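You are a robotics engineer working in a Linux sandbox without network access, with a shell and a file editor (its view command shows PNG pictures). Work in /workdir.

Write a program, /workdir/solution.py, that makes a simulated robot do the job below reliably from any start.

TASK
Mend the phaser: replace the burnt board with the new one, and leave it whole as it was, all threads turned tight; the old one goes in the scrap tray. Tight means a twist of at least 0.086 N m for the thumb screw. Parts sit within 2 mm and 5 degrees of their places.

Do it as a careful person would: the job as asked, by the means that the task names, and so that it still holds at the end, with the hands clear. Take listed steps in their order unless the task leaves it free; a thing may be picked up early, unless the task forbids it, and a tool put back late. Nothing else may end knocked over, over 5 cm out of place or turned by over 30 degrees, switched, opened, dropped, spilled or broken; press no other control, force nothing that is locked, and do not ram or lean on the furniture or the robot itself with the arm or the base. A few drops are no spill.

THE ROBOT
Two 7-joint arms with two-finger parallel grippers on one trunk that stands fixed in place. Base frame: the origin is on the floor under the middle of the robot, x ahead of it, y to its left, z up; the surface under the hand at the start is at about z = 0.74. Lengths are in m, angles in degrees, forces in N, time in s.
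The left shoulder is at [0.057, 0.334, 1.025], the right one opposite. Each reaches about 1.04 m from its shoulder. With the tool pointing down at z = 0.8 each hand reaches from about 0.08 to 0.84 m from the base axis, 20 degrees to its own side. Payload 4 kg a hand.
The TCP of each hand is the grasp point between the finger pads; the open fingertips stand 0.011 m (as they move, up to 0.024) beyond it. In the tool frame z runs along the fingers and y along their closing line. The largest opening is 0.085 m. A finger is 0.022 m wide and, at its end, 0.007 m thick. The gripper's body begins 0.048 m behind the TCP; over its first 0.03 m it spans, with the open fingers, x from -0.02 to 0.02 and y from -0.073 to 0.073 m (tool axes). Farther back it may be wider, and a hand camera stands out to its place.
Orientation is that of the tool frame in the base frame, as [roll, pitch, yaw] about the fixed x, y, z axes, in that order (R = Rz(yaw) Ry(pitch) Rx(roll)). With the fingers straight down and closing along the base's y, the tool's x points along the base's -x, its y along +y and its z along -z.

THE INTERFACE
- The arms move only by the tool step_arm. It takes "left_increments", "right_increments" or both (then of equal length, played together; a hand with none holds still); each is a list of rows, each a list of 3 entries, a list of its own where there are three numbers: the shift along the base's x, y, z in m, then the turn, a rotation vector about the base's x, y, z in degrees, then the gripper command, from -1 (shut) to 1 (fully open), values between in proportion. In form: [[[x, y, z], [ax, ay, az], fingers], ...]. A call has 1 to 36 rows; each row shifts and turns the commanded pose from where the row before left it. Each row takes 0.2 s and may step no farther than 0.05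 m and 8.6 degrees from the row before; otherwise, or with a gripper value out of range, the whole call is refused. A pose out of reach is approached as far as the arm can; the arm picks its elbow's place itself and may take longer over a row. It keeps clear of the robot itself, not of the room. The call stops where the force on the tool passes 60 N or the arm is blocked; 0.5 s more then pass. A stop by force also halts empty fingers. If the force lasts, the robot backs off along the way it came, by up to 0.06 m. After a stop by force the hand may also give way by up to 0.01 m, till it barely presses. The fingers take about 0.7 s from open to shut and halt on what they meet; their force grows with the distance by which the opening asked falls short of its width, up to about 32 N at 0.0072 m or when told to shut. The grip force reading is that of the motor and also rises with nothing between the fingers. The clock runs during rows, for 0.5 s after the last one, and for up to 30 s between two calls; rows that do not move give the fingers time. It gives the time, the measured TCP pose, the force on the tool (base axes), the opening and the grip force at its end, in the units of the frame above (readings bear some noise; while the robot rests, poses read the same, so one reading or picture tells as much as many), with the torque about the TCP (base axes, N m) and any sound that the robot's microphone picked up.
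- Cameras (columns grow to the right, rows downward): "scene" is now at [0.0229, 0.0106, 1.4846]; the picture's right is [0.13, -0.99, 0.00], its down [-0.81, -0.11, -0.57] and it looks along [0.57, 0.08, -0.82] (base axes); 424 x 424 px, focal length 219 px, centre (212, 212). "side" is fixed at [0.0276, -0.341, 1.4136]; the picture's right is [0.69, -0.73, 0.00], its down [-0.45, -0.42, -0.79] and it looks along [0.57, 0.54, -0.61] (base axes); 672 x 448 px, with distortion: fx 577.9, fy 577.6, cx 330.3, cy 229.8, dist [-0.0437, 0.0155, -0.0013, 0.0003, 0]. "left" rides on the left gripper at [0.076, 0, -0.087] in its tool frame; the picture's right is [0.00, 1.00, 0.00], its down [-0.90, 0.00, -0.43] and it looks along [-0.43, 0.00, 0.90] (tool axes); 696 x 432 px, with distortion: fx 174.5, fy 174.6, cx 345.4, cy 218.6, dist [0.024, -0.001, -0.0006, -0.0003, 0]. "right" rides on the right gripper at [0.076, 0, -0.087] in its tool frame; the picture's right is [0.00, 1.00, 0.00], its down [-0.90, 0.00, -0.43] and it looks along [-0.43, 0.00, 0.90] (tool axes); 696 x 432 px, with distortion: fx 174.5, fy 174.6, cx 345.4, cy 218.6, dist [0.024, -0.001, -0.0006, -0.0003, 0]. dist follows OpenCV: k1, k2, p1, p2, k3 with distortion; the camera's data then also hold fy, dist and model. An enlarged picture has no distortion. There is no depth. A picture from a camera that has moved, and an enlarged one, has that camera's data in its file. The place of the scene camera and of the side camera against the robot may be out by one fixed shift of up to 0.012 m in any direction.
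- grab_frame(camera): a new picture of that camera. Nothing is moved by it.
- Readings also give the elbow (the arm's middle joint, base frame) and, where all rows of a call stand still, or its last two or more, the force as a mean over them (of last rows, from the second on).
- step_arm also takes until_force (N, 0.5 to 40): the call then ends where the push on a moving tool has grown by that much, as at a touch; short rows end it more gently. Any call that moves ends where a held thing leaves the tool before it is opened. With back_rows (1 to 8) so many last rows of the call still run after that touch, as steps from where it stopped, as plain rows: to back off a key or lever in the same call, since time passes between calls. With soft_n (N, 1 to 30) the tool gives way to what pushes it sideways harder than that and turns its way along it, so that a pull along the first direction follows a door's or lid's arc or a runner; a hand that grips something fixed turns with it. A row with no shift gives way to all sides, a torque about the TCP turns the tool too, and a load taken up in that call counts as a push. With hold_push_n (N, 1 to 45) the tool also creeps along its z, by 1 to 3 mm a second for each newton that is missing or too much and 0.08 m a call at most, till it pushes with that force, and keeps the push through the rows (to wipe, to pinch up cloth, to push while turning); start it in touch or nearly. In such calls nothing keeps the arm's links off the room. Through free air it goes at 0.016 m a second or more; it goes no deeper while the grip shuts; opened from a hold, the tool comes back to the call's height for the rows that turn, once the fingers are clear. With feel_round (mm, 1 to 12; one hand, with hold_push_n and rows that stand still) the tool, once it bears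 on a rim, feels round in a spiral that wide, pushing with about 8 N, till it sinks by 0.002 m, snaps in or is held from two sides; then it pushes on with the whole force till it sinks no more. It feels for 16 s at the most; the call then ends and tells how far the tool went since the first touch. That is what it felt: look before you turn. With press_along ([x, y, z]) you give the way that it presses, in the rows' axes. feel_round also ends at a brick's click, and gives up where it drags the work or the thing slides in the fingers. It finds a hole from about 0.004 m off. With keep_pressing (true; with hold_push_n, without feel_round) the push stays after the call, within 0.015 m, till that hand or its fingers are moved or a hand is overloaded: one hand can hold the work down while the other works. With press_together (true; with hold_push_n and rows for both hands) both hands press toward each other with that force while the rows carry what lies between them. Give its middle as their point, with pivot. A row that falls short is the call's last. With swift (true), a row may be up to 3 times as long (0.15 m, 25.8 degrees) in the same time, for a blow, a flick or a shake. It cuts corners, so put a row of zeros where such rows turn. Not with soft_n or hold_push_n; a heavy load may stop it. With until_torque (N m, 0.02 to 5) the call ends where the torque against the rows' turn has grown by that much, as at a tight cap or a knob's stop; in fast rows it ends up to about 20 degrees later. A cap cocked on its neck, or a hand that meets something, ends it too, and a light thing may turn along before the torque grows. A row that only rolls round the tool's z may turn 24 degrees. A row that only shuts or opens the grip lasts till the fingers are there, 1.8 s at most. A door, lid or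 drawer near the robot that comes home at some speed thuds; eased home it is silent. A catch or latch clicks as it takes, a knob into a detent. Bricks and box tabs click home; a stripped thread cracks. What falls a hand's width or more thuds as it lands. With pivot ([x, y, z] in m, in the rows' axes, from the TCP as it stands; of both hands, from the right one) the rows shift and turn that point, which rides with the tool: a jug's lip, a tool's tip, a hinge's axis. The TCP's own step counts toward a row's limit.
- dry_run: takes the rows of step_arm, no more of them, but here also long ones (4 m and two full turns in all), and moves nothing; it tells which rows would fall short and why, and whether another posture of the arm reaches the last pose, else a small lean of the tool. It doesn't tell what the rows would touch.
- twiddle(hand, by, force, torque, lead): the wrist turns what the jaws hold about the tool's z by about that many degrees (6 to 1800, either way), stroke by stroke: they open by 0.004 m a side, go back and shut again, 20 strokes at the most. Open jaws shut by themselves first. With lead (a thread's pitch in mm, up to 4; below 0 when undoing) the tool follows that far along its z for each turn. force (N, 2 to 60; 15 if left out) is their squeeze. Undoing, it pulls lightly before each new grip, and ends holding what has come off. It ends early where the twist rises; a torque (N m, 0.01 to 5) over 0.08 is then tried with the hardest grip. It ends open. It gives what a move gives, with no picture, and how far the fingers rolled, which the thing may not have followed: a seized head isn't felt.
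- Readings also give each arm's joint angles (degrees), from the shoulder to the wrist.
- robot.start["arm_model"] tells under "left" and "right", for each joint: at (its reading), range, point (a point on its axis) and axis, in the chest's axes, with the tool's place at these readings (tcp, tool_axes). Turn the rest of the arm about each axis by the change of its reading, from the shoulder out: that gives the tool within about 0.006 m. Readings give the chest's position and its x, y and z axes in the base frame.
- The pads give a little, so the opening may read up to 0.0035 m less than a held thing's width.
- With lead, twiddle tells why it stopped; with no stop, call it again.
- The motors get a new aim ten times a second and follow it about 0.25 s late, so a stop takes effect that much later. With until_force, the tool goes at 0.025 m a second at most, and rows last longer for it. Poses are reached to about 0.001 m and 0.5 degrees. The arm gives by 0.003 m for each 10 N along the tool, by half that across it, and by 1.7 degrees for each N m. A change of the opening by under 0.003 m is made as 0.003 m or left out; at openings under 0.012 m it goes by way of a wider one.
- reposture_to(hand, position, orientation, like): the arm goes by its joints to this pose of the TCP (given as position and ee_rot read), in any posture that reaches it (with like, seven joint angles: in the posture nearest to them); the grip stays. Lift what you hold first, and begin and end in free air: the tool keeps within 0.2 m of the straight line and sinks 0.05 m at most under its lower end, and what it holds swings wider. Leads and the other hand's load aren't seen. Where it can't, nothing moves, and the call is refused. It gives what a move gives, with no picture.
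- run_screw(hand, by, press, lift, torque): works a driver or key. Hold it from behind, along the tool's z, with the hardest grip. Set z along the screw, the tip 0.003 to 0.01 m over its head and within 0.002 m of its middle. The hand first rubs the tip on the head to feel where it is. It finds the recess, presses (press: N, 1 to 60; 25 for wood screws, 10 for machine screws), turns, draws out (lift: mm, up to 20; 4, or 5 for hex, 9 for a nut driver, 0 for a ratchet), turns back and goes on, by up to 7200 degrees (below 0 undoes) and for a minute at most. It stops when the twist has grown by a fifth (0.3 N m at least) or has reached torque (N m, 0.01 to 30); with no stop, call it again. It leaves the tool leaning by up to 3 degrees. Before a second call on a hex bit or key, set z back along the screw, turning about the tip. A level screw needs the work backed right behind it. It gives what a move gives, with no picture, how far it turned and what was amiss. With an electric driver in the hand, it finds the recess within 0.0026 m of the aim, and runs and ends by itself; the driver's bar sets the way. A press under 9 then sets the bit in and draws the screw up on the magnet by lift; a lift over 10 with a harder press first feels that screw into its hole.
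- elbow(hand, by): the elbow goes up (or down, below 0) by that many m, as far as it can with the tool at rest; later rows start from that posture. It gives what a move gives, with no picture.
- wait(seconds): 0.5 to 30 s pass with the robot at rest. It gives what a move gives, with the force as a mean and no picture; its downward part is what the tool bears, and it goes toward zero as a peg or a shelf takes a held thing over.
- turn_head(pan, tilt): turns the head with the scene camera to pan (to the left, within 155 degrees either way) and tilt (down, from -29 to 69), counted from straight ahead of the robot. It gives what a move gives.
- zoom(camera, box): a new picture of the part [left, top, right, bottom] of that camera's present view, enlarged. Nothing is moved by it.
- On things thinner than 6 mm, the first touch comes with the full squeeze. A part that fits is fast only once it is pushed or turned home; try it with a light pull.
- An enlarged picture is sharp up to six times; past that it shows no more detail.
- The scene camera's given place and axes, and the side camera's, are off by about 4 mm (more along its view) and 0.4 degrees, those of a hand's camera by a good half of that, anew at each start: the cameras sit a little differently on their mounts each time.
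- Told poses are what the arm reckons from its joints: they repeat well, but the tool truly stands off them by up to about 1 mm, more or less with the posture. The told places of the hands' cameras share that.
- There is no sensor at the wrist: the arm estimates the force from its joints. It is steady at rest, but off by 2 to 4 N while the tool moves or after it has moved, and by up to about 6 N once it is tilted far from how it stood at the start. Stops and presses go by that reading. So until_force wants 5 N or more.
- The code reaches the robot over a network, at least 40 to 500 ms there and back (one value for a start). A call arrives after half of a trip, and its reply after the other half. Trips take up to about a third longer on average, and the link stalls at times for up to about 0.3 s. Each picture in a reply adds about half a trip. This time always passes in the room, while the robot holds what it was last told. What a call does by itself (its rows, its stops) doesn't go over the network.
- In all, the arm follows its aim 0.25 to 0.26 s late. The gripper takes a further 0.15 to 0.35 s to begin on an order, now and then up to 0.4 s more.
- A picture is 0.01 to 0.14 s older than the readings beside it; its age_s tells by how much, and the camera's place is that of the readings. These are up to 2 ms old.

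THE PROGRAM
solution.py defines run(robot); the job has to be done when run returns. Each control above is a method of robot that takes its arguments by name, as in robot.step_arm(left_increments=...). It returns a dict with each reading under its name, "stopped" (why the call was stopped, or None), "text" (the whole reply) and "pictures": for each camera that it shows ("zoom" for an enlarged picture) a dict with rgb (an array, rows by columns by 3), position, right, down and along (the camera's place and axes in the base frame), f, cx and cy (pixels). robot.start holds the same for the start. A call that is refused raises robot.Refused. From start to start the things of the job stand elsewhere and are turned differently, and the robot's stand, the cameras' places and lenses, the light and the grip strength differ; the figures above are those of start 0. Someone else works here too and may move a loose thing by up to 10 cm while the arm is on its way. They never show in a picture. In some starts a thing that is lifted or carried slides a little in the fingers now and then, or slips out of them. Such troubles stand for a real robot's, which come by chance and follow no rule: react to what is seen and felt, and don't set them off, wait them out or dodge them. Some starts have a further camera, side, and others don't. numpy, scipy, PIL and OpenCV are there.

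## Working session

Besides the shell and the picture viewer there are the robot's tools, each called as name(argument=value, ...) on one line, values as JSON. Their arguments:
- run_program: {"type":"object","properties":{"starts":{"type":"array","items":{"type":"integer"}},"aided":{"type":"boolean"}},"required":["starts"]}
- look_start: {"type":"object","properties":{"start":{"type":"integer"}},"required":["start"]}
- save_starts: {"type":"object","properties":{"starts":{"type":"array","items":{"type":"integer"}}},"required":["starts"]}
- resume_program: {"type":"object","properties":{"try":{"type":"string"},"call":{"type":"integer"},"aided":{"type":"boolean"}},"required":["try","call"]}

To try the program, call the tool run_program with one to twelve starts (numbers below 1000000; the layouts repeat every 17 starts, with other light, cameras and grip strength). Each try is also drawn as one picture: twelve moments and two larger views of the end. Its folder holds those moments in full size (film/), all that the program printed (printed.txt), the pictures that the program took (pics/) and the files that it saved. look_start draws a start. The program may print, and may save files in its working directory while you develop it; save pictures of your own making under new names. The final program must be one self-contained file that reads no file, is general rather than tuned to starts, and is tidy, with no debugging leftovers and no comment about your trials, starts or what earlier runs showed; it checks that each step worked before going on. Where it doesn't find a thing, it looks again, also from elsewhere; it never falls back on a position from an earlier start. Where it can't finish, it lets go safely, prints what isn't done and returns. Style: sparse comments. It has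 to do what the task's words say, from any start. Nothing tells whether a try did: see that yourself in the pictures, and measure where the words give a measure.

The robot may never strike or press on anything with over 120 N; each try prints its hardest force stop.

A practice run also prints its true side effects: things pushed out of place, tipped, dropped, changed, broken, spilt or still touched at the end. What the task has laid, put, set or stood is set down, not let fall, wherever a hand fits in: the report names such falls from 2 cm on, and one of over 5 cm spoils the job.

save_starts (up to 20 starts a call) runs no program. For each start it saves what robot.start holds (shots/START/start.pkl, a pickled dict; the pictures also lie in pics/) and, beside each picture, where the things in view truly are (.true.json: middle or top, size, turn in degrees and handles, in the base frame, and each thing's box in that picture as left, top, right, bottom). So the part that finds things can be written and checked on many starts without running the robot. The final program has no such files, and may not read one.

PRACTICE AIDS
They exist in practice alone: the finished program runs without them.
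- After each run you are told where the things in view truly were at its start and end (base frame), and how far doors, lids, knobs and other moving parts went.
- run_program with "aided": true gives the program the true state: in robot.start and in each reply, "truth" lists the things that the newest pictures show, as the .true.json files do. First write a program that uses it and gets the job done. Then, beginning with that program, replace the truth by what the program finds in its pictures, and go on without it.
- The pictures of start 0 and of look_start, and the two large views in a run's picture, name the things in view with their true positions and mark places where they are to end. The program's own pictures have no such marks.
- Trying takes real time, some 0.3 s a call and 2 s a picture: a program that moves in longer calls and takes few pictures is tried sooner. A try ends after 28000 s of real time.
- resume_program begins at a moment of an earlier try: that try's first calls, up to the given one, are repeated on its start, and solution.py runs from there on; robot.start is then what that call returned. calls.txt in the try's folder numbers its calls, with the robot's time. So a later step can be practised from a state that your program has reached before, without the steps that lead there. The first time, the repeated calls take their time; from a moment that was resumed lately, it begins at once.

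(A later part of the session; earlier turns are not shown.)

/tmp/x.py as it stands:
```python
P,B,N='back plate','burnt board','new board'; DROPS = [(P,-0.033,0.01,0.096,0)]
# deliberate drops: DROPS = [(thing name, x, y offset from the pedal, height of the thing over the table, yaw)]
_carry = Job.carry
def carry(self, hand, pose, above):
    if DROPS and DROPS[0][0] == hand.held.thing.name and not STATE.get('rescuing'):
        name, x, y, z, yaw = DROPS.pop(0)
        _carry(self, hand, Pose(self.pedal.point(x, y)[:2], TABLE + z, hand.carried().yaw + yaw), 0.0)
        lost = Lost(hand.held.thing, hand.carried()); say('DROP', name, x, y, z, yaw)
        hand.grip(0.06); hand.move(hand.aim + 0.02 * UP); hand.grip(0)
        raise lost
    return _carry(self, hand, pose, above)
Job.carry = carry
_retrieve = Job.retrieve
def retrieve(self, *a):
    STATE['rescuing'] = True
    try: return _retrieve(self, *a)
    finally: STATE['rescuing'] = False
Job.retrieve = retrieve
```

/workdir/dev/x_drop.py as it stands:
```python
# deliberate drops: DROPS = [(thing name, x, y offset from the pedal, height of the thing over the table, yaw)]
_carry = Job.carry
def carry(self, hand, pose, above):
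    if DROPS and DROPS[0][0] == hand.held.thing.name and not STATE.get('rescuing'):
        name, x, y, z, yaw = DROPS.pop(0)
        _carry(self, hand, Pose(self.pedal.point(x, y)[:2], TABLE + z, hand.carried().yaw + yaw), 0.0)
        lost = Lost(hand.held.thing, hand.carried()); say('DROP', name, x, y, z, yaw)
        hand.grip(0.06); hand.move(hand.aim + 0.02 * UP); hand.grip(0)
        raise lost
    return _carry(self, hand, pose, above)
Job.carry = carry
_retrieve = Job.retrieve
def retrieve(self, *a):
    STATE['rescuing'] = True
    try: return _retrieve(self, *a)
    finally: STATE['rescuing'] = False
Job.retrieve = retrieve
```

View /workdir/m.png

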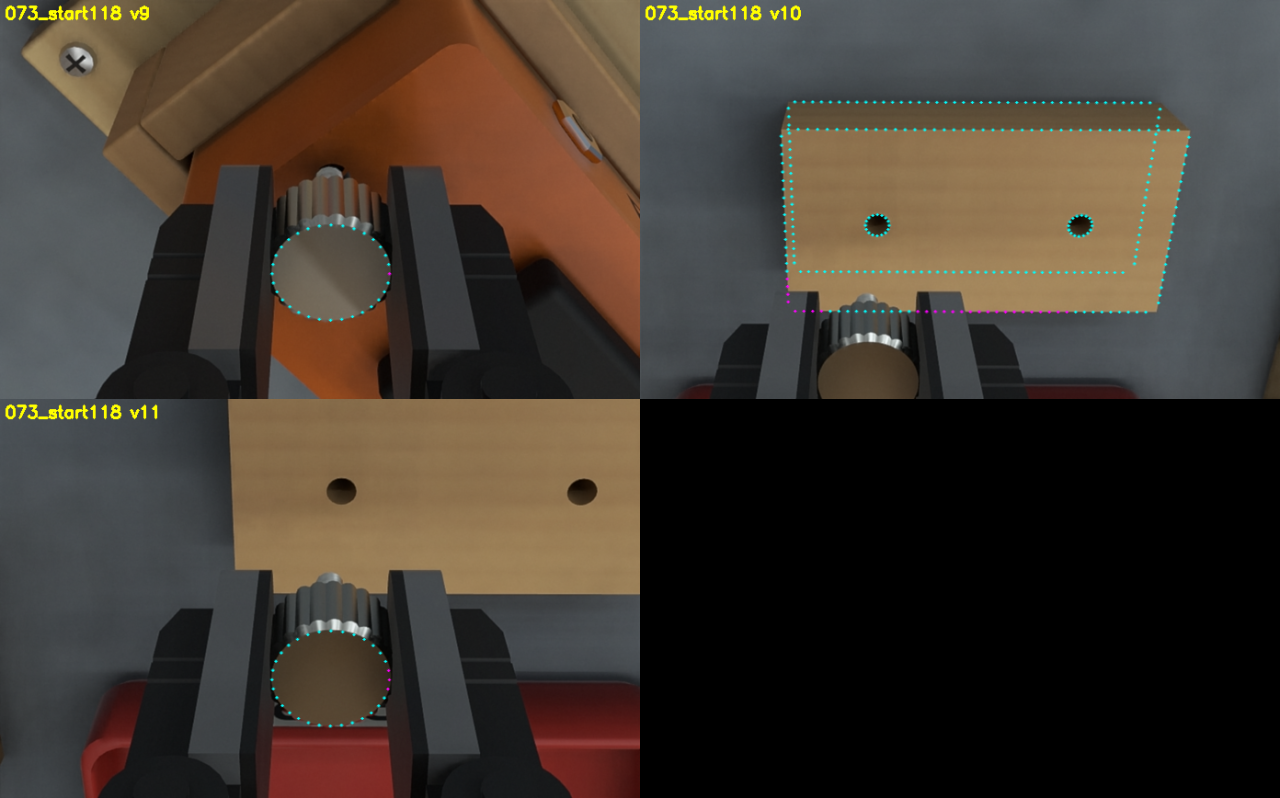

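View /workdir/runs/073_start118/film.png

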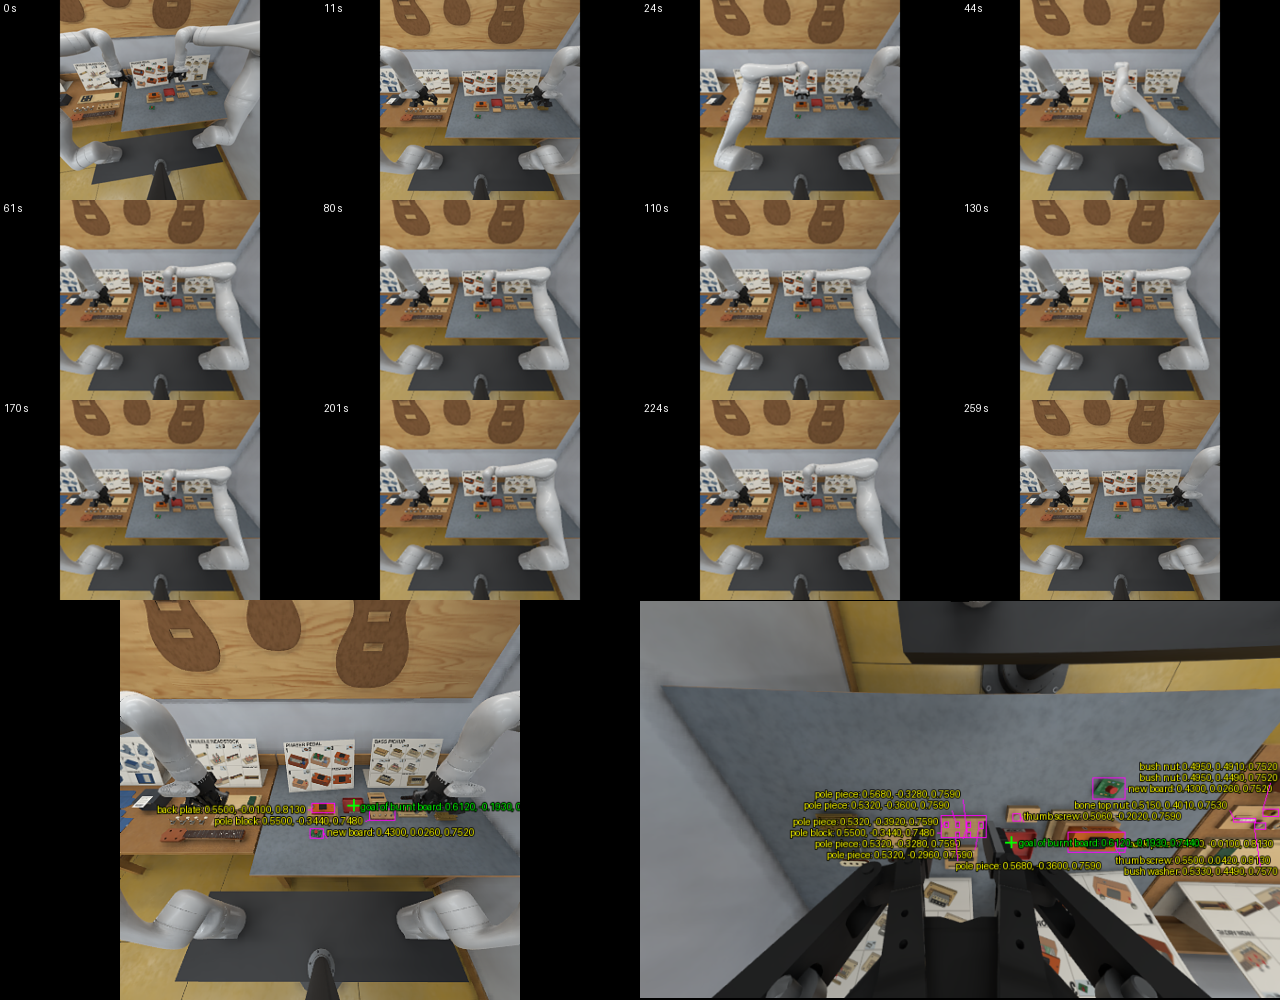

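```bash
cd /workdir && cat src/a_head.py src/b_see.py src/b_things.py; cat runs/073_start118/printed.txt | tail -20
```

```text
"""Mend the phaser: open it, swap the burnt board for the new one, close it and tighten both thumb screws."""
from collections import namedtuple
from contextlib import suppress
from itertools import product

import cv2
import numpy as np
from scipy.optimize import least_squares
from scipy.spatial.transform import Rotation as Rot

TABLE = 0.74
UP = np.array([0.0, 0.0, 1.0])
DOWN = Rot.from_euler('xyz', [180, 0, 180], degrees=True)
TIP = 0.024     # from the TCP out to the fingertips
WRIST = 0.3335  # from the fingertips back to the wrist's centre
CAMERA = np.array([0.0757, 0, -0.0872 - TIP])  # from the fingertips, in tool axes
REACH = 0.726   # from the shoulder to the wrist's centre, with the elbow still bent
POSTURE = np.array([-70, 25, -90, 105, 25, 85, 155])  # joint angles at rest, with the elbow up and out


class Stuck(Exception):
    """The job can't go on."""


class Lost(Exception):
    """A thing has left the fingers or isn't where it was put. Carries the thing and its last pose."""


class Pose(namedtuple('Pose', 'xy z yaw')):
    """Where a thing stands. At yaw 0 its long side runs along y."""

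    def point(self, x=0.0, y=0.0, z=0.0):
        return at(self.xy + turned(self.yaw) @ [x, y], self.z + z)

    def moved(self, x=0.0, y=0.0, z=0.0):
        return Pose(self.point(x, y)[:2], self.z + z, self.yaw)


def turned(yaw):
    c, s = np.cos(np.radians(yaw)), np.sin(np.radians(yaw))
    return np.array([[c, -s], [s, c]])


def wrap(angle, period=360.0):
    return (angle + period / 2) % period - period / 2


def bearing(vector):
    return float(np.degrees(np.arctan2(vector[1], vector[0])))


def at(xy, z):
    return np.array([xy[0], xy[1], z])


def apart(a, b):
    return float(np.linalg.norm(np.asarray(a)[:2] - np.asarray(b)[:2]))


def attitude(yaw, lean=(0, 0)):
    """The tool pointing down, turned by yaw, then leant by a level rotation vector."""
    return Rot.from_rotvec([lean[0], lean[1], 0], degrees=True) * Rot.from_euler('z', yaw, degrees=True) * DOWN


class View:
    """One picture with its camera."""

    def __init__(self, picture, shift=(0, 0, 0), tool=None):
        self.rgb = picture['rgb']
        self.position = np.array(picture['position'], float) + shift
        self.axes = np.array([picture['right'], picture['down'], picture['along']], float)
        self.focal = np.array([picture['f'], picture.get('fy', picture['f'])], float)
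        self.centre = np.array([picture['cx'], picture['cy']], float)
        self.dist = picture.get('dist')
        self.tool = tool
        self.logs = np.log(cv2.GaussianBlur(self.rgb.astype(np.float32), (0, 0), 0.8) + 12)
        tints = (self.logs - self.logs[..., 1:2])[::4, ::4].reshape(-1, 3)
        greys = tints[np.abs(tints).max(1) < 0.2]
        if len(greys) > 0.05 * len(tints):
            self.logs -= np.median(greys, axis=0)

    def project(self, points):
        local = (np.asarray(points) - self.position) @ self.axes.T
        xy = local[..., :2] / np.maximum(local[..., 2:], 1e-3)
        if self.dist is not None:
            r2 = np.minimum((xy ** 2).sum(-1, keepdims=True), 9)
            xy = xy * (1 + self.dist[0] * r2 + self.dist[1] * r2 ** 2)
        return xy * self.focal + self.centre

    def sample(self, points):
        """The logarithms of red, green and blue where a grid of points is seen."""
        pixels = (self.project(points) - 0.5).astype(np.float32)
        return cv2.remap(self.logs, pixels, None, cv2.INTER_LINEAR, borderMode=cv2.BORDER_REPLICATE)

    def shows(self, points):
        """Which points lie in the picture and aren't behind the camera's own fingers."""
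        pixels = self.project(points)
        seen = ((pixels > 2) & (pixels < np.array(self.rgb.shape[1::-1]) - 2)).all(-1)
        if self.tool:
            position, rot, width = self.tool
            eye, ray = rot.inv().apply(self.position - position), (points - self.position) @ rot.as_matrix()
            for back, low, high in ((0.012, 0.0255, 0.009), (0.014, 0.016, 0.021), (0.021, -0.012, 0.04)):
                for side in (-1, 1):
                    corners = np.array([[-back, side * (width / 2 - 0.001), -0.05], [back, side * (width / 2 + high), low]])
                    first, second = (corners[0] - eye) / (ray + 1e-9), (corners[1] - eye) / (ray + 1e-9)
                    seen &= np.minimum(first, second).max(-1) > np.minimum(np.maximum(first, second).min(-1), 1)
        return seen

    def box(self, point, half):
        """The part of the picture that shows this much to either side of a point."""
        height, width = self.rgb.shape[:2]
        u, v = self.project(point)
        across = half * self.focal[0] / ((point - self.position) @ self.axes[2])
        across = int(np.clip(across, width / 12, width / 2 - 1))
        tall = int(round(across * height / width))
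        u, v = int(np.clip(u, across, width - across)), int(np.clip(v, tall, height - tall))
        return [u - across, v - tall, u + across, v + tall]


Blob = namedtuple('Blob', 'xy long short yaw fill')


class Plan:
    """A view laid flat on a level plane, with its colours sorted."""

    def __init__(self, view, xy, half, z, cell):
        self.cell, self.origin = cell, np.asarray(xy)[:2] - half
        steps = np.arange(int(2 * half / cell) + 1) * cell
        self.grid = np.dstack([*np.meshgrid(self.origin[0] + steps, self.origin[1] + steps), np.full((len(steps),) * 2, z)])
        self.logs, self.seen = view.sample(self.grid), view.shows(self.grid)
        red, green, blue = self.logs.transpose(2, 0, 1)
        self.warm, self.yellow, self.light = red - green, green - blue, self.logs.max(-1)
        self.red = self.seen & (self.warm > 0.37) & (self.yellow < 0.3 * self.warm)
        self.orange = self.seen & (self.warm > 0.37) & ~self.red
        self.wood = self.seen & (self.warm > 0.1) & (self.warm < 0.37) & (self.yellow > 0.2)
        self.green = self.seen & (self.warm < -0.17) & (self.yellow > 0.12)
        self.olive = self.seen & (np.abs(self.warm) < 0.12) & (self.yellow > 0.17)

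    def dark(self, size, by=0.5):
        """Patches narrower than a size that are darker than what lies round them."""
        kernel = np.ones((int(size / self.cell) | 1,) * 2, np.uint8)
        return self.seen & (cv2.morphologyEx(self.light, cv2.MORPH_BLACKHAT, kernel) > by)

    def blobs(self, mask, tidy=0.002):
        size = max(1, int(round(tidy / self.cell))) | 1
        mask = cv2.morphologyEx(mask.astype(np.uint8), cv2.MORPH_OPEN, np.ones((size, size), np.uint8))
        found = []
        for outline in cv2.findContours(mask, cv2.RETR_LIST, cv2.CHAIN_APPROX_SIMPLE)[0]:
            area = -cv2.contourArea(outline, True)
            if area > 3:
                middle, (a, b), angle = cv2.minAreaRect(outline)
                found.append(Blob(self.origin + np.array(middle) * self.cell, (max(a, b) + 1) * self.cell,
                                  (min(a, b) + 1) * self.cell, wrap(angle + 90 * (a > b), 180), area / (a * b)))
        return found

    def share(self, mask, xy, inner, outer):
        """How much of a ring round a point lies in a mask."""
        distance = np.linalg.norm(self.grid[..., :2] - xy, axis=-1)
        ring = self.seen & (distance >= inner) & (distance <= outer)
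        return mask[ring].mean() if ring.any() else 0.0


# An outline is a table of edge points: x, y, z, the outward normal's x and y, and a flag:
# 1 if the edge only shows when it faces the camera, -1 if only when it faces away.
def rectangle(width, length, z, facing=0, corner=0.0015, y=0.0, step=0.002):
    points = []
    for side in (-1, 1):
        points += [[side * width / 2, y + t, z, side, 0, facing] for t in np.arange(corner - length / 2, length / 2 - corner + 1e-6, step)]
        points += [[t, y + side * length / 2, z, 0, side, facing] for t in np.arange(corner - width / 2, width / 2 - corner + 1e-6, step)]
    return np.array(points)


def slab(width, length, thickness, **shape):
    """The silhouette of a flat thing: its far edges at the top, its near ones at the bottom."""
    return np.vstack([rectangle(width, length, 0, -1, **shape), rectangle(width, length, -thickness, 1, **shape)])


def circle(radius, z, count=32):
    angle = np.arange(count) * 2 * np.pi / count
    return np.array([[radius * c, radius * s, z, c, s, 0] for c, s in zip(np.cos(angle), np.sin(angle))])


def pair(outline, y):
    return [outline + [0, side * y, 0, 0, 0, 0] for side in (-1, 1)]


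def placed(outline, pose):
    turn = turned(pose.yaw)
    points = np.c_[outline[:, :2] @ turn.T + pose.xy, outline[:, 2] + pose.z]
    return points, np.c_[outline[:, 3:5] @ turn.T, np.zeros(len(outline))]


def edges(view, outline, pose, span):
    """The usable points of an outline, offsets across it, and the contrast at each offset."""
    points, normals = placed(outline, pose)
    usable = view.shows(points) & (outline[:, 5] * ((view.position - points) * normals).sum(1) >= 0)
    if usable.sum() < 8:
        return None
    points, normals = points[usable], normals[usable]
    step = 0.5 * np.median(np.linalg.norm(points - view.position, axis=1)) / view.focal[0]
    offsets = np.arange(-int(span / step) - 4, int(span / step) + 5) * step
    grid = points[:, None] + offsets[:, None] * normals[:, None]
    along = 3 * step * np.cross(normals, UP)[:, None]
    logs = sum(view.sample(grid + k * along) for k in (-1, 0, 1)) / 3
    return usable, offsets[3:-3], np.linalg.norm(logs[:, 6:] - logs[:, :-6], axis=-1)


def align(view, outline, pose, span, swing, rise):
    """The pose near a guess at which an outline meets the most contrast, and that contrast."""
    sight = view.position - pose.point()
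    found = edges(view, outline, pose, span + (np.radians(swing) + rise / sight[2]) * np.abs(outline[:, :2]).max())
    if found is None:
        return pose, 0.0
    usable, offsets, contrast = found
    contrast = cv2.blur(np.tanh(contrast / 0.4), (3, 1))
    points, normals = placed(outline[usable], pose)
    arms = points - pose.point()
    effects = np.c_[normals[:, :2], np.radians(np.cross(arms, normals)[:, 2]), (arms * normals).sum(1) / sight[2]]
    shifts, swings = 2 * max(round(span / 0.0005), 8) + 1, 2 * int(np.radians(swing) * np.abs(outline[:, :2]).max() / 0.0005) + 3
    ranges = [np.linspace(-limit, limit, count if limit else 1)
              for limit, count in ((span, shifts), (span, shifts), (swing, swings), (rise, 9))]
    tries = np.array(np.meshgrid(*ranges)).reshape(4, -1).T
    index = np.clip(np.round((tries @ effects.T - offsets[0]) / (offsets[1] - offsets[0])).astype(int), 0, len(offsets) - 1)
    scores = contrast[np.arange(len(points)), index].sum(1)
    x, y, turn, up = tries[scores.argmax()]
    return Pose(pose.xy + [x, y] + up * sight[:2] / sight[2], pose.z + up, pose.yaw + turn), scores.max()


def edge_points(view, outline, pose, span):
    """The points of an outline that show an edge close by, the rays to those edges, and how many were usable."""
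    found = edges(view, outline, pose, span)
    if found is None:
        return outline[:0], np.zeros((0, 3)), len(outline)
    usable, offsets, contrast = found
    index = (contrast * (1 - 0.5 * (offsets / span) ** 2)).argmax(1).clip(1, len(offsets) - 2)
    before, peak, after = (contrast[np.arange(len(index)), index + k] for k in (-1, 0, 1))
    sharp = (peak > 0.07) & (peak >= before) & (peak >= after)
    offset = offsets[index] + (offsets[1] - offsets[0]) * (after - before) / (2 * np.maximum(2 * peak - before - after, 1e-6))
    points, normals = placed(outline[usable], pose)
    return outline[usable][sharp], (points + offset[:, None] * normals - view.position)[sharp], usable.sum()


def misses(points, rays, eye, pose):
    """How far outside an outline's points the rays pass."""
    spots, normals = placed(points, pose)
    return ((eye + rays * ((spots[:, 2] - eye[2]) / rays[:, 2])[:, None] - spots) * normals).sum(1)


def fit(view, outline, pose, span=0.0024, swing=2.0, rise=0.0):
    """Fit an outline to a view. Gives the pose and the share of the outline that was seen in its place."""
    pose = align(view, outline, pose, span, swing, rise)[0]
    for window in (0.0012, 0.0007, 0.0005):
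        points, rays, count = edge_points(view, outline, pose, window)
        if len(points) < 8:
            return pose, 0.0

        def varied(v):
            return Pose(pose.xy + v[:2] / 1000, pose.z + bool(rise) * v[2] / 1000, pose.yaw + bool(swing) * v[3])

        result = least_squares(lambda v: np.r_[1000 * misses(points, rays, view.position, varied(v)), 0.05 * v],
                               np.zeros(4), loss='cauchy', f_scale=0.2)
        pose = varied(result.x)
    return pose, (np.abs(result.fun[:-4]) < 0.35).sum() / count


def camera_error(views, outline, poses, z):
    """How far a hand's camera sits off its told place, in tool axes, from a rolled and an unrolled view of one thing.
    The arm's told height varies with the roll, so only the unrolled view is tied to the thing's height."""
    found = [edge_points(view, outline, pose, 0.0006) for view, pose in zip(views, poses)]
    xy, yaw = np.mean([pose.xy for pose in poses], axis=0), poses[0].yaw

    def residuals(v):
        return 1000 * np.concatenate([
            misses(points, rays, view.position + view.tool[1].apply(v[:3] / 1000), Pose(xy + v[3:5] / 1000, height, yaw + turn))
            for view, (points, rays, _), height, turn in zip(views, found, (z + v[5] / 1000, z), v[6:])])

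    rough = least_squares(residuals, np.zeros(8))
    return least_squares(residuals, rough.x, loss='cauchy', f_scale=0.2).x[:3] / 1000


# Heights are those of the pedal's rim, the plate's top, a board's top face and a screw head's underside.
RIM = TABLE + 0.0675
PLATE_ON, PLATE_DOWN = RIM + 0.004, TABLE + 0.0062
BOARD_IN, BOARD_DOWN = RIM - 0.019, TABLE + 0.0085
BLOCK_TOP, TRAY_FLOOR = TABLE + 0.018, TABLE + 0.004
SCREW_AT, SOCKETS_AT, PLUG_AT, PARKED_AT = 0.0525, 0.014, 0.022, 0.022
HEAD_TOP, SHANK, THREAD, PITCH = 0.0135, 0.009, 0.0045, 0.0007

PAD = rectangle(0.0337, 0.0435, 0.0085, corner=0.003)
PAD_ENDS = PAD[PAD[:, 3] == 0]
HOLE = circle(0.00255, 0, count=16)
LID = rectangle(0.058, 0.118, 0, corner=0.005, step=0.003)
LOOSE_LID = np.vstack([slab(0.058, 0.118, 0.004, corner=0.005, step=0.003), *pair(HOLE, SCREW_AT), PAD_ENDS])
CLOSED = np.vstack([LID[np.abs(LID[:, 0]) > 0.013], PAD_ENDS])
CASE = np.vstack([LID, rectangle(0.0529, 0.1129, 0, corner=0.003, step=0.003), *pair(circle(0.0019, 0, count=16), SCREW_AT)])
SOCKETS = np.vstack([rectangle(0.0205, 0.0049, -0.0208, corner=0.0008, y=SOCKETS_AT + PLUG_AT, step=0.001),
                     rectangle(0.0115, 0.0049, -0.0208, corner=0.0008, y=SOCKETS_AT - PLUG_AT, step=0.001)])
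BOARD = rectangle(0.044, 0.058, 0, step=0.0015)
DRILLED = np.vstack([rectangle(0.044, 0.084, 0), rectangle(0.044, 0.084, -0.018, 1), *pair(HOLE, PARKED_AT)])


def spot_plates(plan):
    found = []
    for pad in plan.blobs(plan.dark(0.05) & ~plan.orange, 0.006):
        if 0.034 < pad.long < 0.06 and 0.026 < pad.short < 0.052 and pad.fill > 0.7:
            ends = [min(plan.share(plan.orange, pad.xy + turned(pad.yaw + turn) @ [0, side * 0.038], 0, 0.008)
                        for side in (-1, 1)) for turn in (0, 90)]
            if max(ends) > 0.4:
                found.append(pad._replace(yaw=wrap(pad.yaw + 90 * np.argmax(ends), 180)))
    return found


def spot_pedals(plan):
    """Plates with the wooden jig round them rather than the white of a card."""
    return [pad for pad in spot_plates(plan) if plan.share(plan.wood, pad.xy, 0.04, 0.08) > 0.12
            and plan.share(~plan.wood & (plan.light > np.percentile(plan.light[plan.orange], 90)), pad.xy, 0.07, 0.1) < 0.4]


def spot_blocks(plan):
    return [b for b in plan.blobs(plan.wood, 0.004) if 0.076 < b.long < 0.098 and 0.03 < b.short < 0.068 and b.fill > 0.55]


def spot_trays(plan):
    """Red trays, placed by their near side, since the fingers may hide the far one."""
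    return [b._replace(xy=b.xy + turned(b.yaw) @ [max(0.104 - b.short, 0) / 2, 0])
            for b in plan.blobs(plan.red, 0.004) if 0.1 < b.long < 0.16 and 0.055 < b.short < 0.14]


def spot_new_boards(plan):
    return [cap for cap in plan.blobs(plan.red | plan.orange, 0.004) if 0.012 < cap.short and cap.long < 0.036
            and plan.share(plan.green, cap.xy, 0.013, 0.024) > 0.12]


def spot_burnt_boards(plan):
    """Rusty caps with a little green left near them."""
    rust = plan.seen & (np.abs(plan.warm - 0.33) < 0.16) & (np.abs(plan.yellow - 0.15) < 0.09) & (plan.warm > plan.yellow + 0.04)
    rust = cv2.medianBlur(rust.astype(np.uint8), int(0.003 / plan.cell) | 1)
    return [cap for cap in plan.blobs(rust, 0.005) if 0.011 < cap.short and cap.long < 0.032
            and plan.share(plan.green, cap.xy, 0.02, 0.036) > 0.01]


def spot_scrap(plan):
    """Boards with the tray's red all round them."""
    return [b for b in plan.blobs(plan.seen & ~plan.red, 0.004) if 0.05 < b.long < 0.07 and 0.036 < b.short < 0.058
            and plan.share(plan.red, b.xy, 0.03, 0.04) > 0.5]


def spot_plate_undersides(plan):
    """Orange frames round a panel of bare metal."""
    frames = plan.blobs(cv2.dilate(plan.orange.astype(np.uint8), None), 0)
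    return [b for b in frames if 0.11 < b.long < 0.13 and 0.052 < b.short < 0.072
            and all(plan.share(plan.orange, b.xy + turned(b.yaw) @ [0, y], 0, 0.012) < 0.2 for y in (-0.03, 0, 0.03))]


def spot_board_undersides(plan, colour):
    return [b for b in plan.blobs(colour, 0.003) if 0.05 < b.long < 0.068 and 0.04 < b.short < 0.056 and b.fill > 0.7
            and plan.share(colour, b.xy, 0, 0.01) > 0.8]


# grip and top: the heights of the fingertips and of the handle's top over the thing's own; hang: how far it reaches below that
Grasp = namedtuple('Grasp', 'opening width grip top hang radius')
BY_HEAD = Grasp(0.027, 0.0165, 0.002, HEAD_TOP, SHANK, 0.01)
BY_PAD = Grasp(0.06, 0.044, 0.002, 0.009, 0.0065, 0.066)
BY_CAP = Grasp(0.028, 0.018, 0.0035, 0.0155, 0.0085, 0.037)
EDGE_GRIP = 0.0075  # how far the fingertips reach past a thing that is held by its edges

# down: its height on the table; level: how far above that its spotted part lies; half: how much a close look takes in
Thing = namedtuple('Thing', 'name outline spot down level half grasp')
PEDAL = Thing('pedal', CLOSED, spot_plates, PLATE_ON, 0.007, 0.08, None)
BLOCK = Thing('screw block', DRILLED, spot_blocks, BLOCK_TOP, -0.004, 0.07, None)
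TRAY = Thing('scrap tray', None, spot_trays, TRAY_FLOOR, 0.012, 0.2, None)
SCREW = Thing('thumb screw', None, None, BLOCK_TOP, 0.0, 0.04, BY_HEAD)
PLATE = Thing('back plate', LOOSE_LID, spot_plates, PLATE_DOWN, 0.007, 0.08, BY_PAD)
NEW_BOARD = Thing('new board', BOARD, spot_new_boards, BOARD_DOWN, 0.01, 0.06, BY_CAP)
BURNT_BOARD = Thing('burnt board', BOARD, spot_burnt_boards, BOARD_DOWN, 0.012, 0.06, BY_CAP)
SCRAP = BURNT_BOARD._replace(spot=spot_scrap, down=TRAY_FLOOR + BY_CAP.hang, level=0.0)


def upturned(thing, thickness, width, spotter):
    """The same thing standing on its handle, to be taken by its long edges."""
    grasp = Grasp(width + 0.012, width, -EDGE_GRIP - thickness, 0.007, thickness + thing.grasp.top, thing.grasp.radius)
    return thing._replace(outline=None, spot=spotter, down=TABLE + grasp.hang, level=0.0, grasp=grasp)


SIDES = {thing.name: (thing, upturned(thing, *underside)) for thing, *underside in (
    (PLATE, 0.004, 0.058, spot_plate_undersides),
    (NEW_BOARD, 0.0016, 0.044, lambda plan: spot_board_undersides(plan, plan.green)),
    (BURNT_BOARD, 0.0016, 0.044, lambda plan: spot_board_undersides(plan, plan.olive)))}


def spot(view, thing, guess, within):
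    """The rough pose of the thing that lies nearest to a guess, or None."""
    cell = max(0.0006, np.linalg.norm(guess.point() - view.position) / view.focal[0] * 0.7)
    found = thing.spot(Plan(view, guess.xy, within + 0.08, guess.z + thing.level, cell))
    blob = min((b for b in found if apart(b.xy, guess.xy) < within), key=lambda b: apart(b.xy, guess.xy), default=None)
    return blob and Pose(blob.xy, guess.z, blob.yaw)


def triangulate(views, thing, guess):
    """The rough pose of a thing at the height where two views agree on it, or None."""
    pairs = [[spot(view, thing, guess._replace(z=z), 0.1) for view in views] for z in np.arange(TABLE + 0.001, RIM + 0.02, 0.004)]
    agreed = [(apart(a.xy, b.xy), a._replace(xy=(a.xy + b.xy) / 2)) for a, b in pairs if a and b and apart(a.xy, b.xy) < 0.012]
    return min(agreed, key=lambda pair: pair[0])[1] if agreed else None


def measure(view, thing, guess):
    """The exact pose of a thing in a close view, or None."""
    rough = spot(view, thing, guess, 0.04)
    if rough is None or thing.outline is None:
        return rough
    if thing.outline is BOARD:
        rough = max((align(view, BOARD, rough._replace(yaw=yaw), 0.004, 4, 0) for yaw in range(-90, 90, 9)), key=lambda r: r[1])[0]
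    elif thing is BLOCK:
        rough = align(view, DRILLED, rough, 0.009, 4, 0)[0]
    pose, share = fit(view, thing.outline, rough, 0.003, 2, 0.003 * (thing.outline is not BOARD))
    return pose._replace(z=guess.z) if share > (0.4 if thing is PEDAL else 0.5) else None


def long_end(view, board):
    """The board's pose with y toward the long one of its two white plug marks, or None if they can't be told apart."""
    def marked(pose):
        lines = [(side * x, PLUG_AT + y, 0, 1) for side in (-1, 1) for x in (0.008, 0.009, 0.01) for y in (-0.0021, 0.0021)]
        lines += [(side * x, end * PLUG_AT + y, 1, 0) for side in (-1, 1) for x, end in ((0.011, 1), (0.006, -1))
                  for y in (-0.001, 0, 0.001)]
        across = np.array([-0.001, 0.001, -0.0003, 0, 0.0003])
        red = view.sample(np.array([[pose.point(x + t * dx, y + t * dy) for t in across] for x, y, dx, dy in lines]))[..., 0]
        return np.clip(red[:, 2:].max(1) - red[:, :2].max(1), 0, 0.3).mean()

    flipped = board._replace(yaw=wrap(board.yaw + 180))
    lead = marked(board) - marked(flipped)
    return None if abs(lead) < 0.06 else board if lead > 0 else flipped


def measure_head(view, guess, within=0.004):
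    """The pose of an upright screw, known by the flat disc inside its head's knurled ring, or None."""
    plan = Plan(view, guess.xy, within + 0.0084, guess.z + HEAD_TOP, 0.00015)
    slopes = np.gradient(cv2.GaussianBlur(plan.logs, (0, 0), 1), axis=(0, 1))
    rough = np.tanh(np.linalg.norm(np.concatenate(slopes, -1), axis=-1) / 0.04)
    radius = np.hypot(*np.mgrid[-56:57, -56:57]) * plan.cell
    ring, inside, disc = (cv2.filter2D(rough, -1, mask / mask.sum())[56:-56, 56:-56]
                          for mask in (abs(radius - 0.0075) < 0.0004, abs(radius - 0.0065) < 0.0003, radius < 0.0068))
    score = ring - 0.7 * inside - 0.5 * disc
    best = np.unravel_index(score.argmax(), score.shape)
    return guess._replace(xy=plan.grid[56:, 56:][best][:2]) if score[best] > 0.35 else None


def measure_near(view, thing, guess):
    """The pose of a thing that should lie within a few millimetres of a guess, or None."""
    if thing is SCREW:
        # A screw slides along its length, which shows as a shift toward the camera.
        head, sight = measure_head(view, guess), view.position - guess.point(z=HEAD_TOP)
        if head is None:
            return None
        slide = sight * ((guess.xy - head.xy) @ sight[:2]) / (sight[:2] @ sight[:2])
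        return Pose(head.xy + slide[:2], head.z + slide[2], head.yaw)
    if thing.outline is None:
        return guess
    pose, share = fit(view, thing.outline, guess, 0.004, 6, 0.002 * (thing is PLATE))
    return pose._replace(z=guess.z) if share > 0.35 else None
Stopped: it failed time and again. Not done: undoing the right screw, undoing the left screw, taking the plate off, scrapping the burnt board, fitting the new board, putting the plate on, tightening the left screw, tightening the right screw.
ran through at 259 s
```

```bash
cd /workdir && cat dev/mkdrop.sh; cat dev/build.py; ls dev; python dev/dg.py 073 | cut -c1-220
```

```text
#!/bin/bash
# mkdrop.sh RUN STEP STOP "DROPS"
(echo "P,B,N='back plate','burnt board','new board'; DROPS = $4"; cat /workdir/dev/x_drop.py) > /tmp/x.py; python /workdir/dev/build.py resume $1 $2 stop $3 extra /tmp/x.py
# build.py [final] | [resume RUN STEP] [stop N] [extra FILE]
import sys,pickle,glob
a=sys.argv[1:]; s=''.join(open(f'/workdir/src/{f}.py').read() for f in ('a_head','b_see','b_things','c_hand','d_job'))
if 'final' not in a:
    s+=open('/workdir/dev/trace.py').read()
    if 'resume' in a:
        i=a.index('resume'); d=glob.glob('/workdir/runs/'+a[i+1]+'*')[0]; r=pickle.load(open(d+'/saved.pkl','rb'))[int(a[i+2])]
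        s+='RESUME = %r\n'%r; print('resume',d.split('/')[-1],'call',r['calls'])
    if 'stop' in a: s+='STOP = %s\n'%a[a.index('stop')+1]
    if 'extra' in a: s+=open(a[a.index('extra')+1]).read()
open('/workdir/solution.py','w').write(s); compile(s,'solution.py','exec')
SH.pkl
build.py
burnt.pkl
data1.py
dg.py
ed.py
last.py
lg.sh
lib.py
lr.sh
mk.sh
mkdrop.sh
mksurvey.sh
pr.sh
show.py
t1.py
t10.py
t2.py
t3.py
t4.py
t5.py
t6.py
t7.py
t8.py
t9.py
tile.py
trace.py
tt.sh
vl.py
x.py
x_brace.py
x_drop.py
x_ins.py
x_lost.py
x_survey.py
073_start87 probes 0.4 -0.9 -1.2 -1.0 (0.0) -0.5 -0.3 -0.5 | s5 pick x0 False; s5 again; s5 slid [-0.5, -1.9, 0.0, 0.1]; s8 slid [-0.2, 1.4, 0.0, 0.0]
073_start109 probes 0.6 1.1 -0.4 -0.4 (0.4) 0.4 -0.6 -0.8 | 
073_start110 probes -0.1 0.2 -0.8 -0.7 (0.4) 0.0 -0.2 -0.5 | s5 pick x0 False; s5 again; s8 slid [-0.5, -1.5, 0.0, 0.0]
073_start111 probes 1.2 0.5 -1.0 -1.0 (0.3) -0.4 -0.8 -0.8 | 
073_start112 probes 0.1 -0.3 -0.6 -0.6 (0.2) 0.2 -0.2 -0.4 | 
073_start113 probes 0.3 0.8 -0.8 -0.5 (0.0) -0.1 -0.6 -0.5 | 
073_start114 probes 0.3 0.3 -1.1 -1.0 (0.1) 0.2 -0.5 -0.6 | 
073_start115 probes 1.5 0.2 -1.3 -1.2 (0.7) -0.4 -0.7 -0.6 | 
073_start116 probes 0.3 0.6 -1.0 -1.0 (0.3) -0.3 -0.7 -0.6 | 
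073_start117 probes -0.3 0.7 -0.9 -1.0 (0.6) 0.0 -0.6 -0.5 | 
073_start118 probes 0.4 0.1 | s1 LOST in insert (thumb screw <505.7 -203.0 769.1 y0.0>); s1 again; s1 again; s1 again; s1 again; s1 again; s1 again; s1 again; s1   256 #129  <run_path>.Stuck: it failed time and again
073_start119 probes -0.0 0.6 -0.9 -0.7 (0.5) 0.2 -0.5 -0.6 | 
```

```bash
cd /workdir && grep -H "LOST in" runs/0[4-7]*/log.txt | awk -F: '{k=$1" "substr($2,1,10); if(!(k in s)){s[k]=1; print}}' | cut -c1-170 | tail -60
```

```text
runs/045_start69/log.txt:  351 #104    LOST in set_down (back plate <495.3 -61.0 771.8 y-0.1>)
runs/045_start69/log.txt:  557 #218   LOST in put_plate_on (back plate <517.6 -60.8 826.1 y-0.0>)
runs/045_start69/log.txt:  607 #242   LOST in put_plate_on (back plate <493.4 -61.9 804.9 y-6.3>)
runs/045_start70/log.txt:  339 #106    LOST in set_down (back plate <500.2 -67.4 836.5 y0.3>)
runs/046_start68/log.txt:  325 #108    LOST in set_down (back plate <510.3 39.9 836.1 y0.5>)
runs/050_start68/log.txt:  363 #132    LOST in unplug (burnt board <550.6 55.7 806.0 y0.1>)
runs/054_start68/log.txt:  325 #108    LOST in set_down (back plate <509.6 40.8 835.7 y0.4>)
runs/055_start68/log.txt:  334 #108    LOST in set_down (back plate <497.6 40.5 836.0 y0.5>)
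runs/059_start68/log.txt:  325 #108    LOST in set_down (back plate <497.7 40.1 835.8 y0.5>)
runs/062_start68/log.txt:  325 #108    LOST in set_down (back plate <497.3 40.6 835.9 y0.5>)
runs/062_start68/log.txt:  526 #208    LOST in carry_to (burnt board <578.3 -36.8 837.9 y0.4>)
runs/062_start68/log.txt:  684 #270    LOST in carry_to (burnt board <571.0 -25.2 837.9 y-5.2>)
runs/062_start68/log.txt:  902 #380   LOST in fit_new_board (new board <550.4 122.0 838.0 y-116.9>)
runs/062_start68/log.txt: 1086 #472   LOST in fit_new_board (new board <529.2 110.7 837.6 y179.8>)
runs/062_start68/log.txt: 1189 #513   LOST in fit_new_board (new board <511.0 71.4 838.3 y13.6>)
runs/062_start68/log.txt: 1349 #600   LOST in put_plate_on (back plate <517.1 51.0 836.3 y0.0>)
runs/063_start68/log.txt:  491 #213   LOST in put_plate_on (back plate <517.9 49.5 835.8 y-0.1>)
runs/064_start68/log.txt:  492 #213   LOST in put_plate_on (back plate <517.6 48.7 836.1 y-0.1>)
runs/064_start68/log.txt:  751 #312   LOST in put_plate_on (back plate <515.9 39.4 835.9 y0.1>)
runs/064_start68/log.txt:  983 #414   LOST in put_plate_on (back plate <549.7 110.1 836.1 y-0.3>)
runs/065_start68/log.txt:  491 #213   LOST in put_plate_on (back plate <517.0 50.1 835.8 y-0.0>)
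runs/066_start79/log.txt:  316 #109    LOST in set_down (back plate <406.1 -67.5 753.5 y0.0>)
runs/066_start80/log.txt:  367 #108    LOST in set_down (back plate <441.4 -62.6 777.5 y0.4>)
runs/070_start88/log.txt:  386 #124    LOST in set_down (back plate <458.6 -11.8 753.2 y-0.2>)
runs/070_start90/log.txt:  466 #176     LOST in set_down (new board <459.7 148.4 805.8 y65.7>)
runs/071_start87/log.txt:  569 #218   LOST in fit_new_board (new board <551.3 -44.7 788.5 y0.3>)
runs/072_start103/log.txt:  348 #122    LOST in set_down (back plate <613.8 -60.7 835.2 y0.7>)
runs/073_start118/log.txt:  182 #71     LOST in insert (thumb screw <505.7 -203.0 769.1 y0.0>)
```

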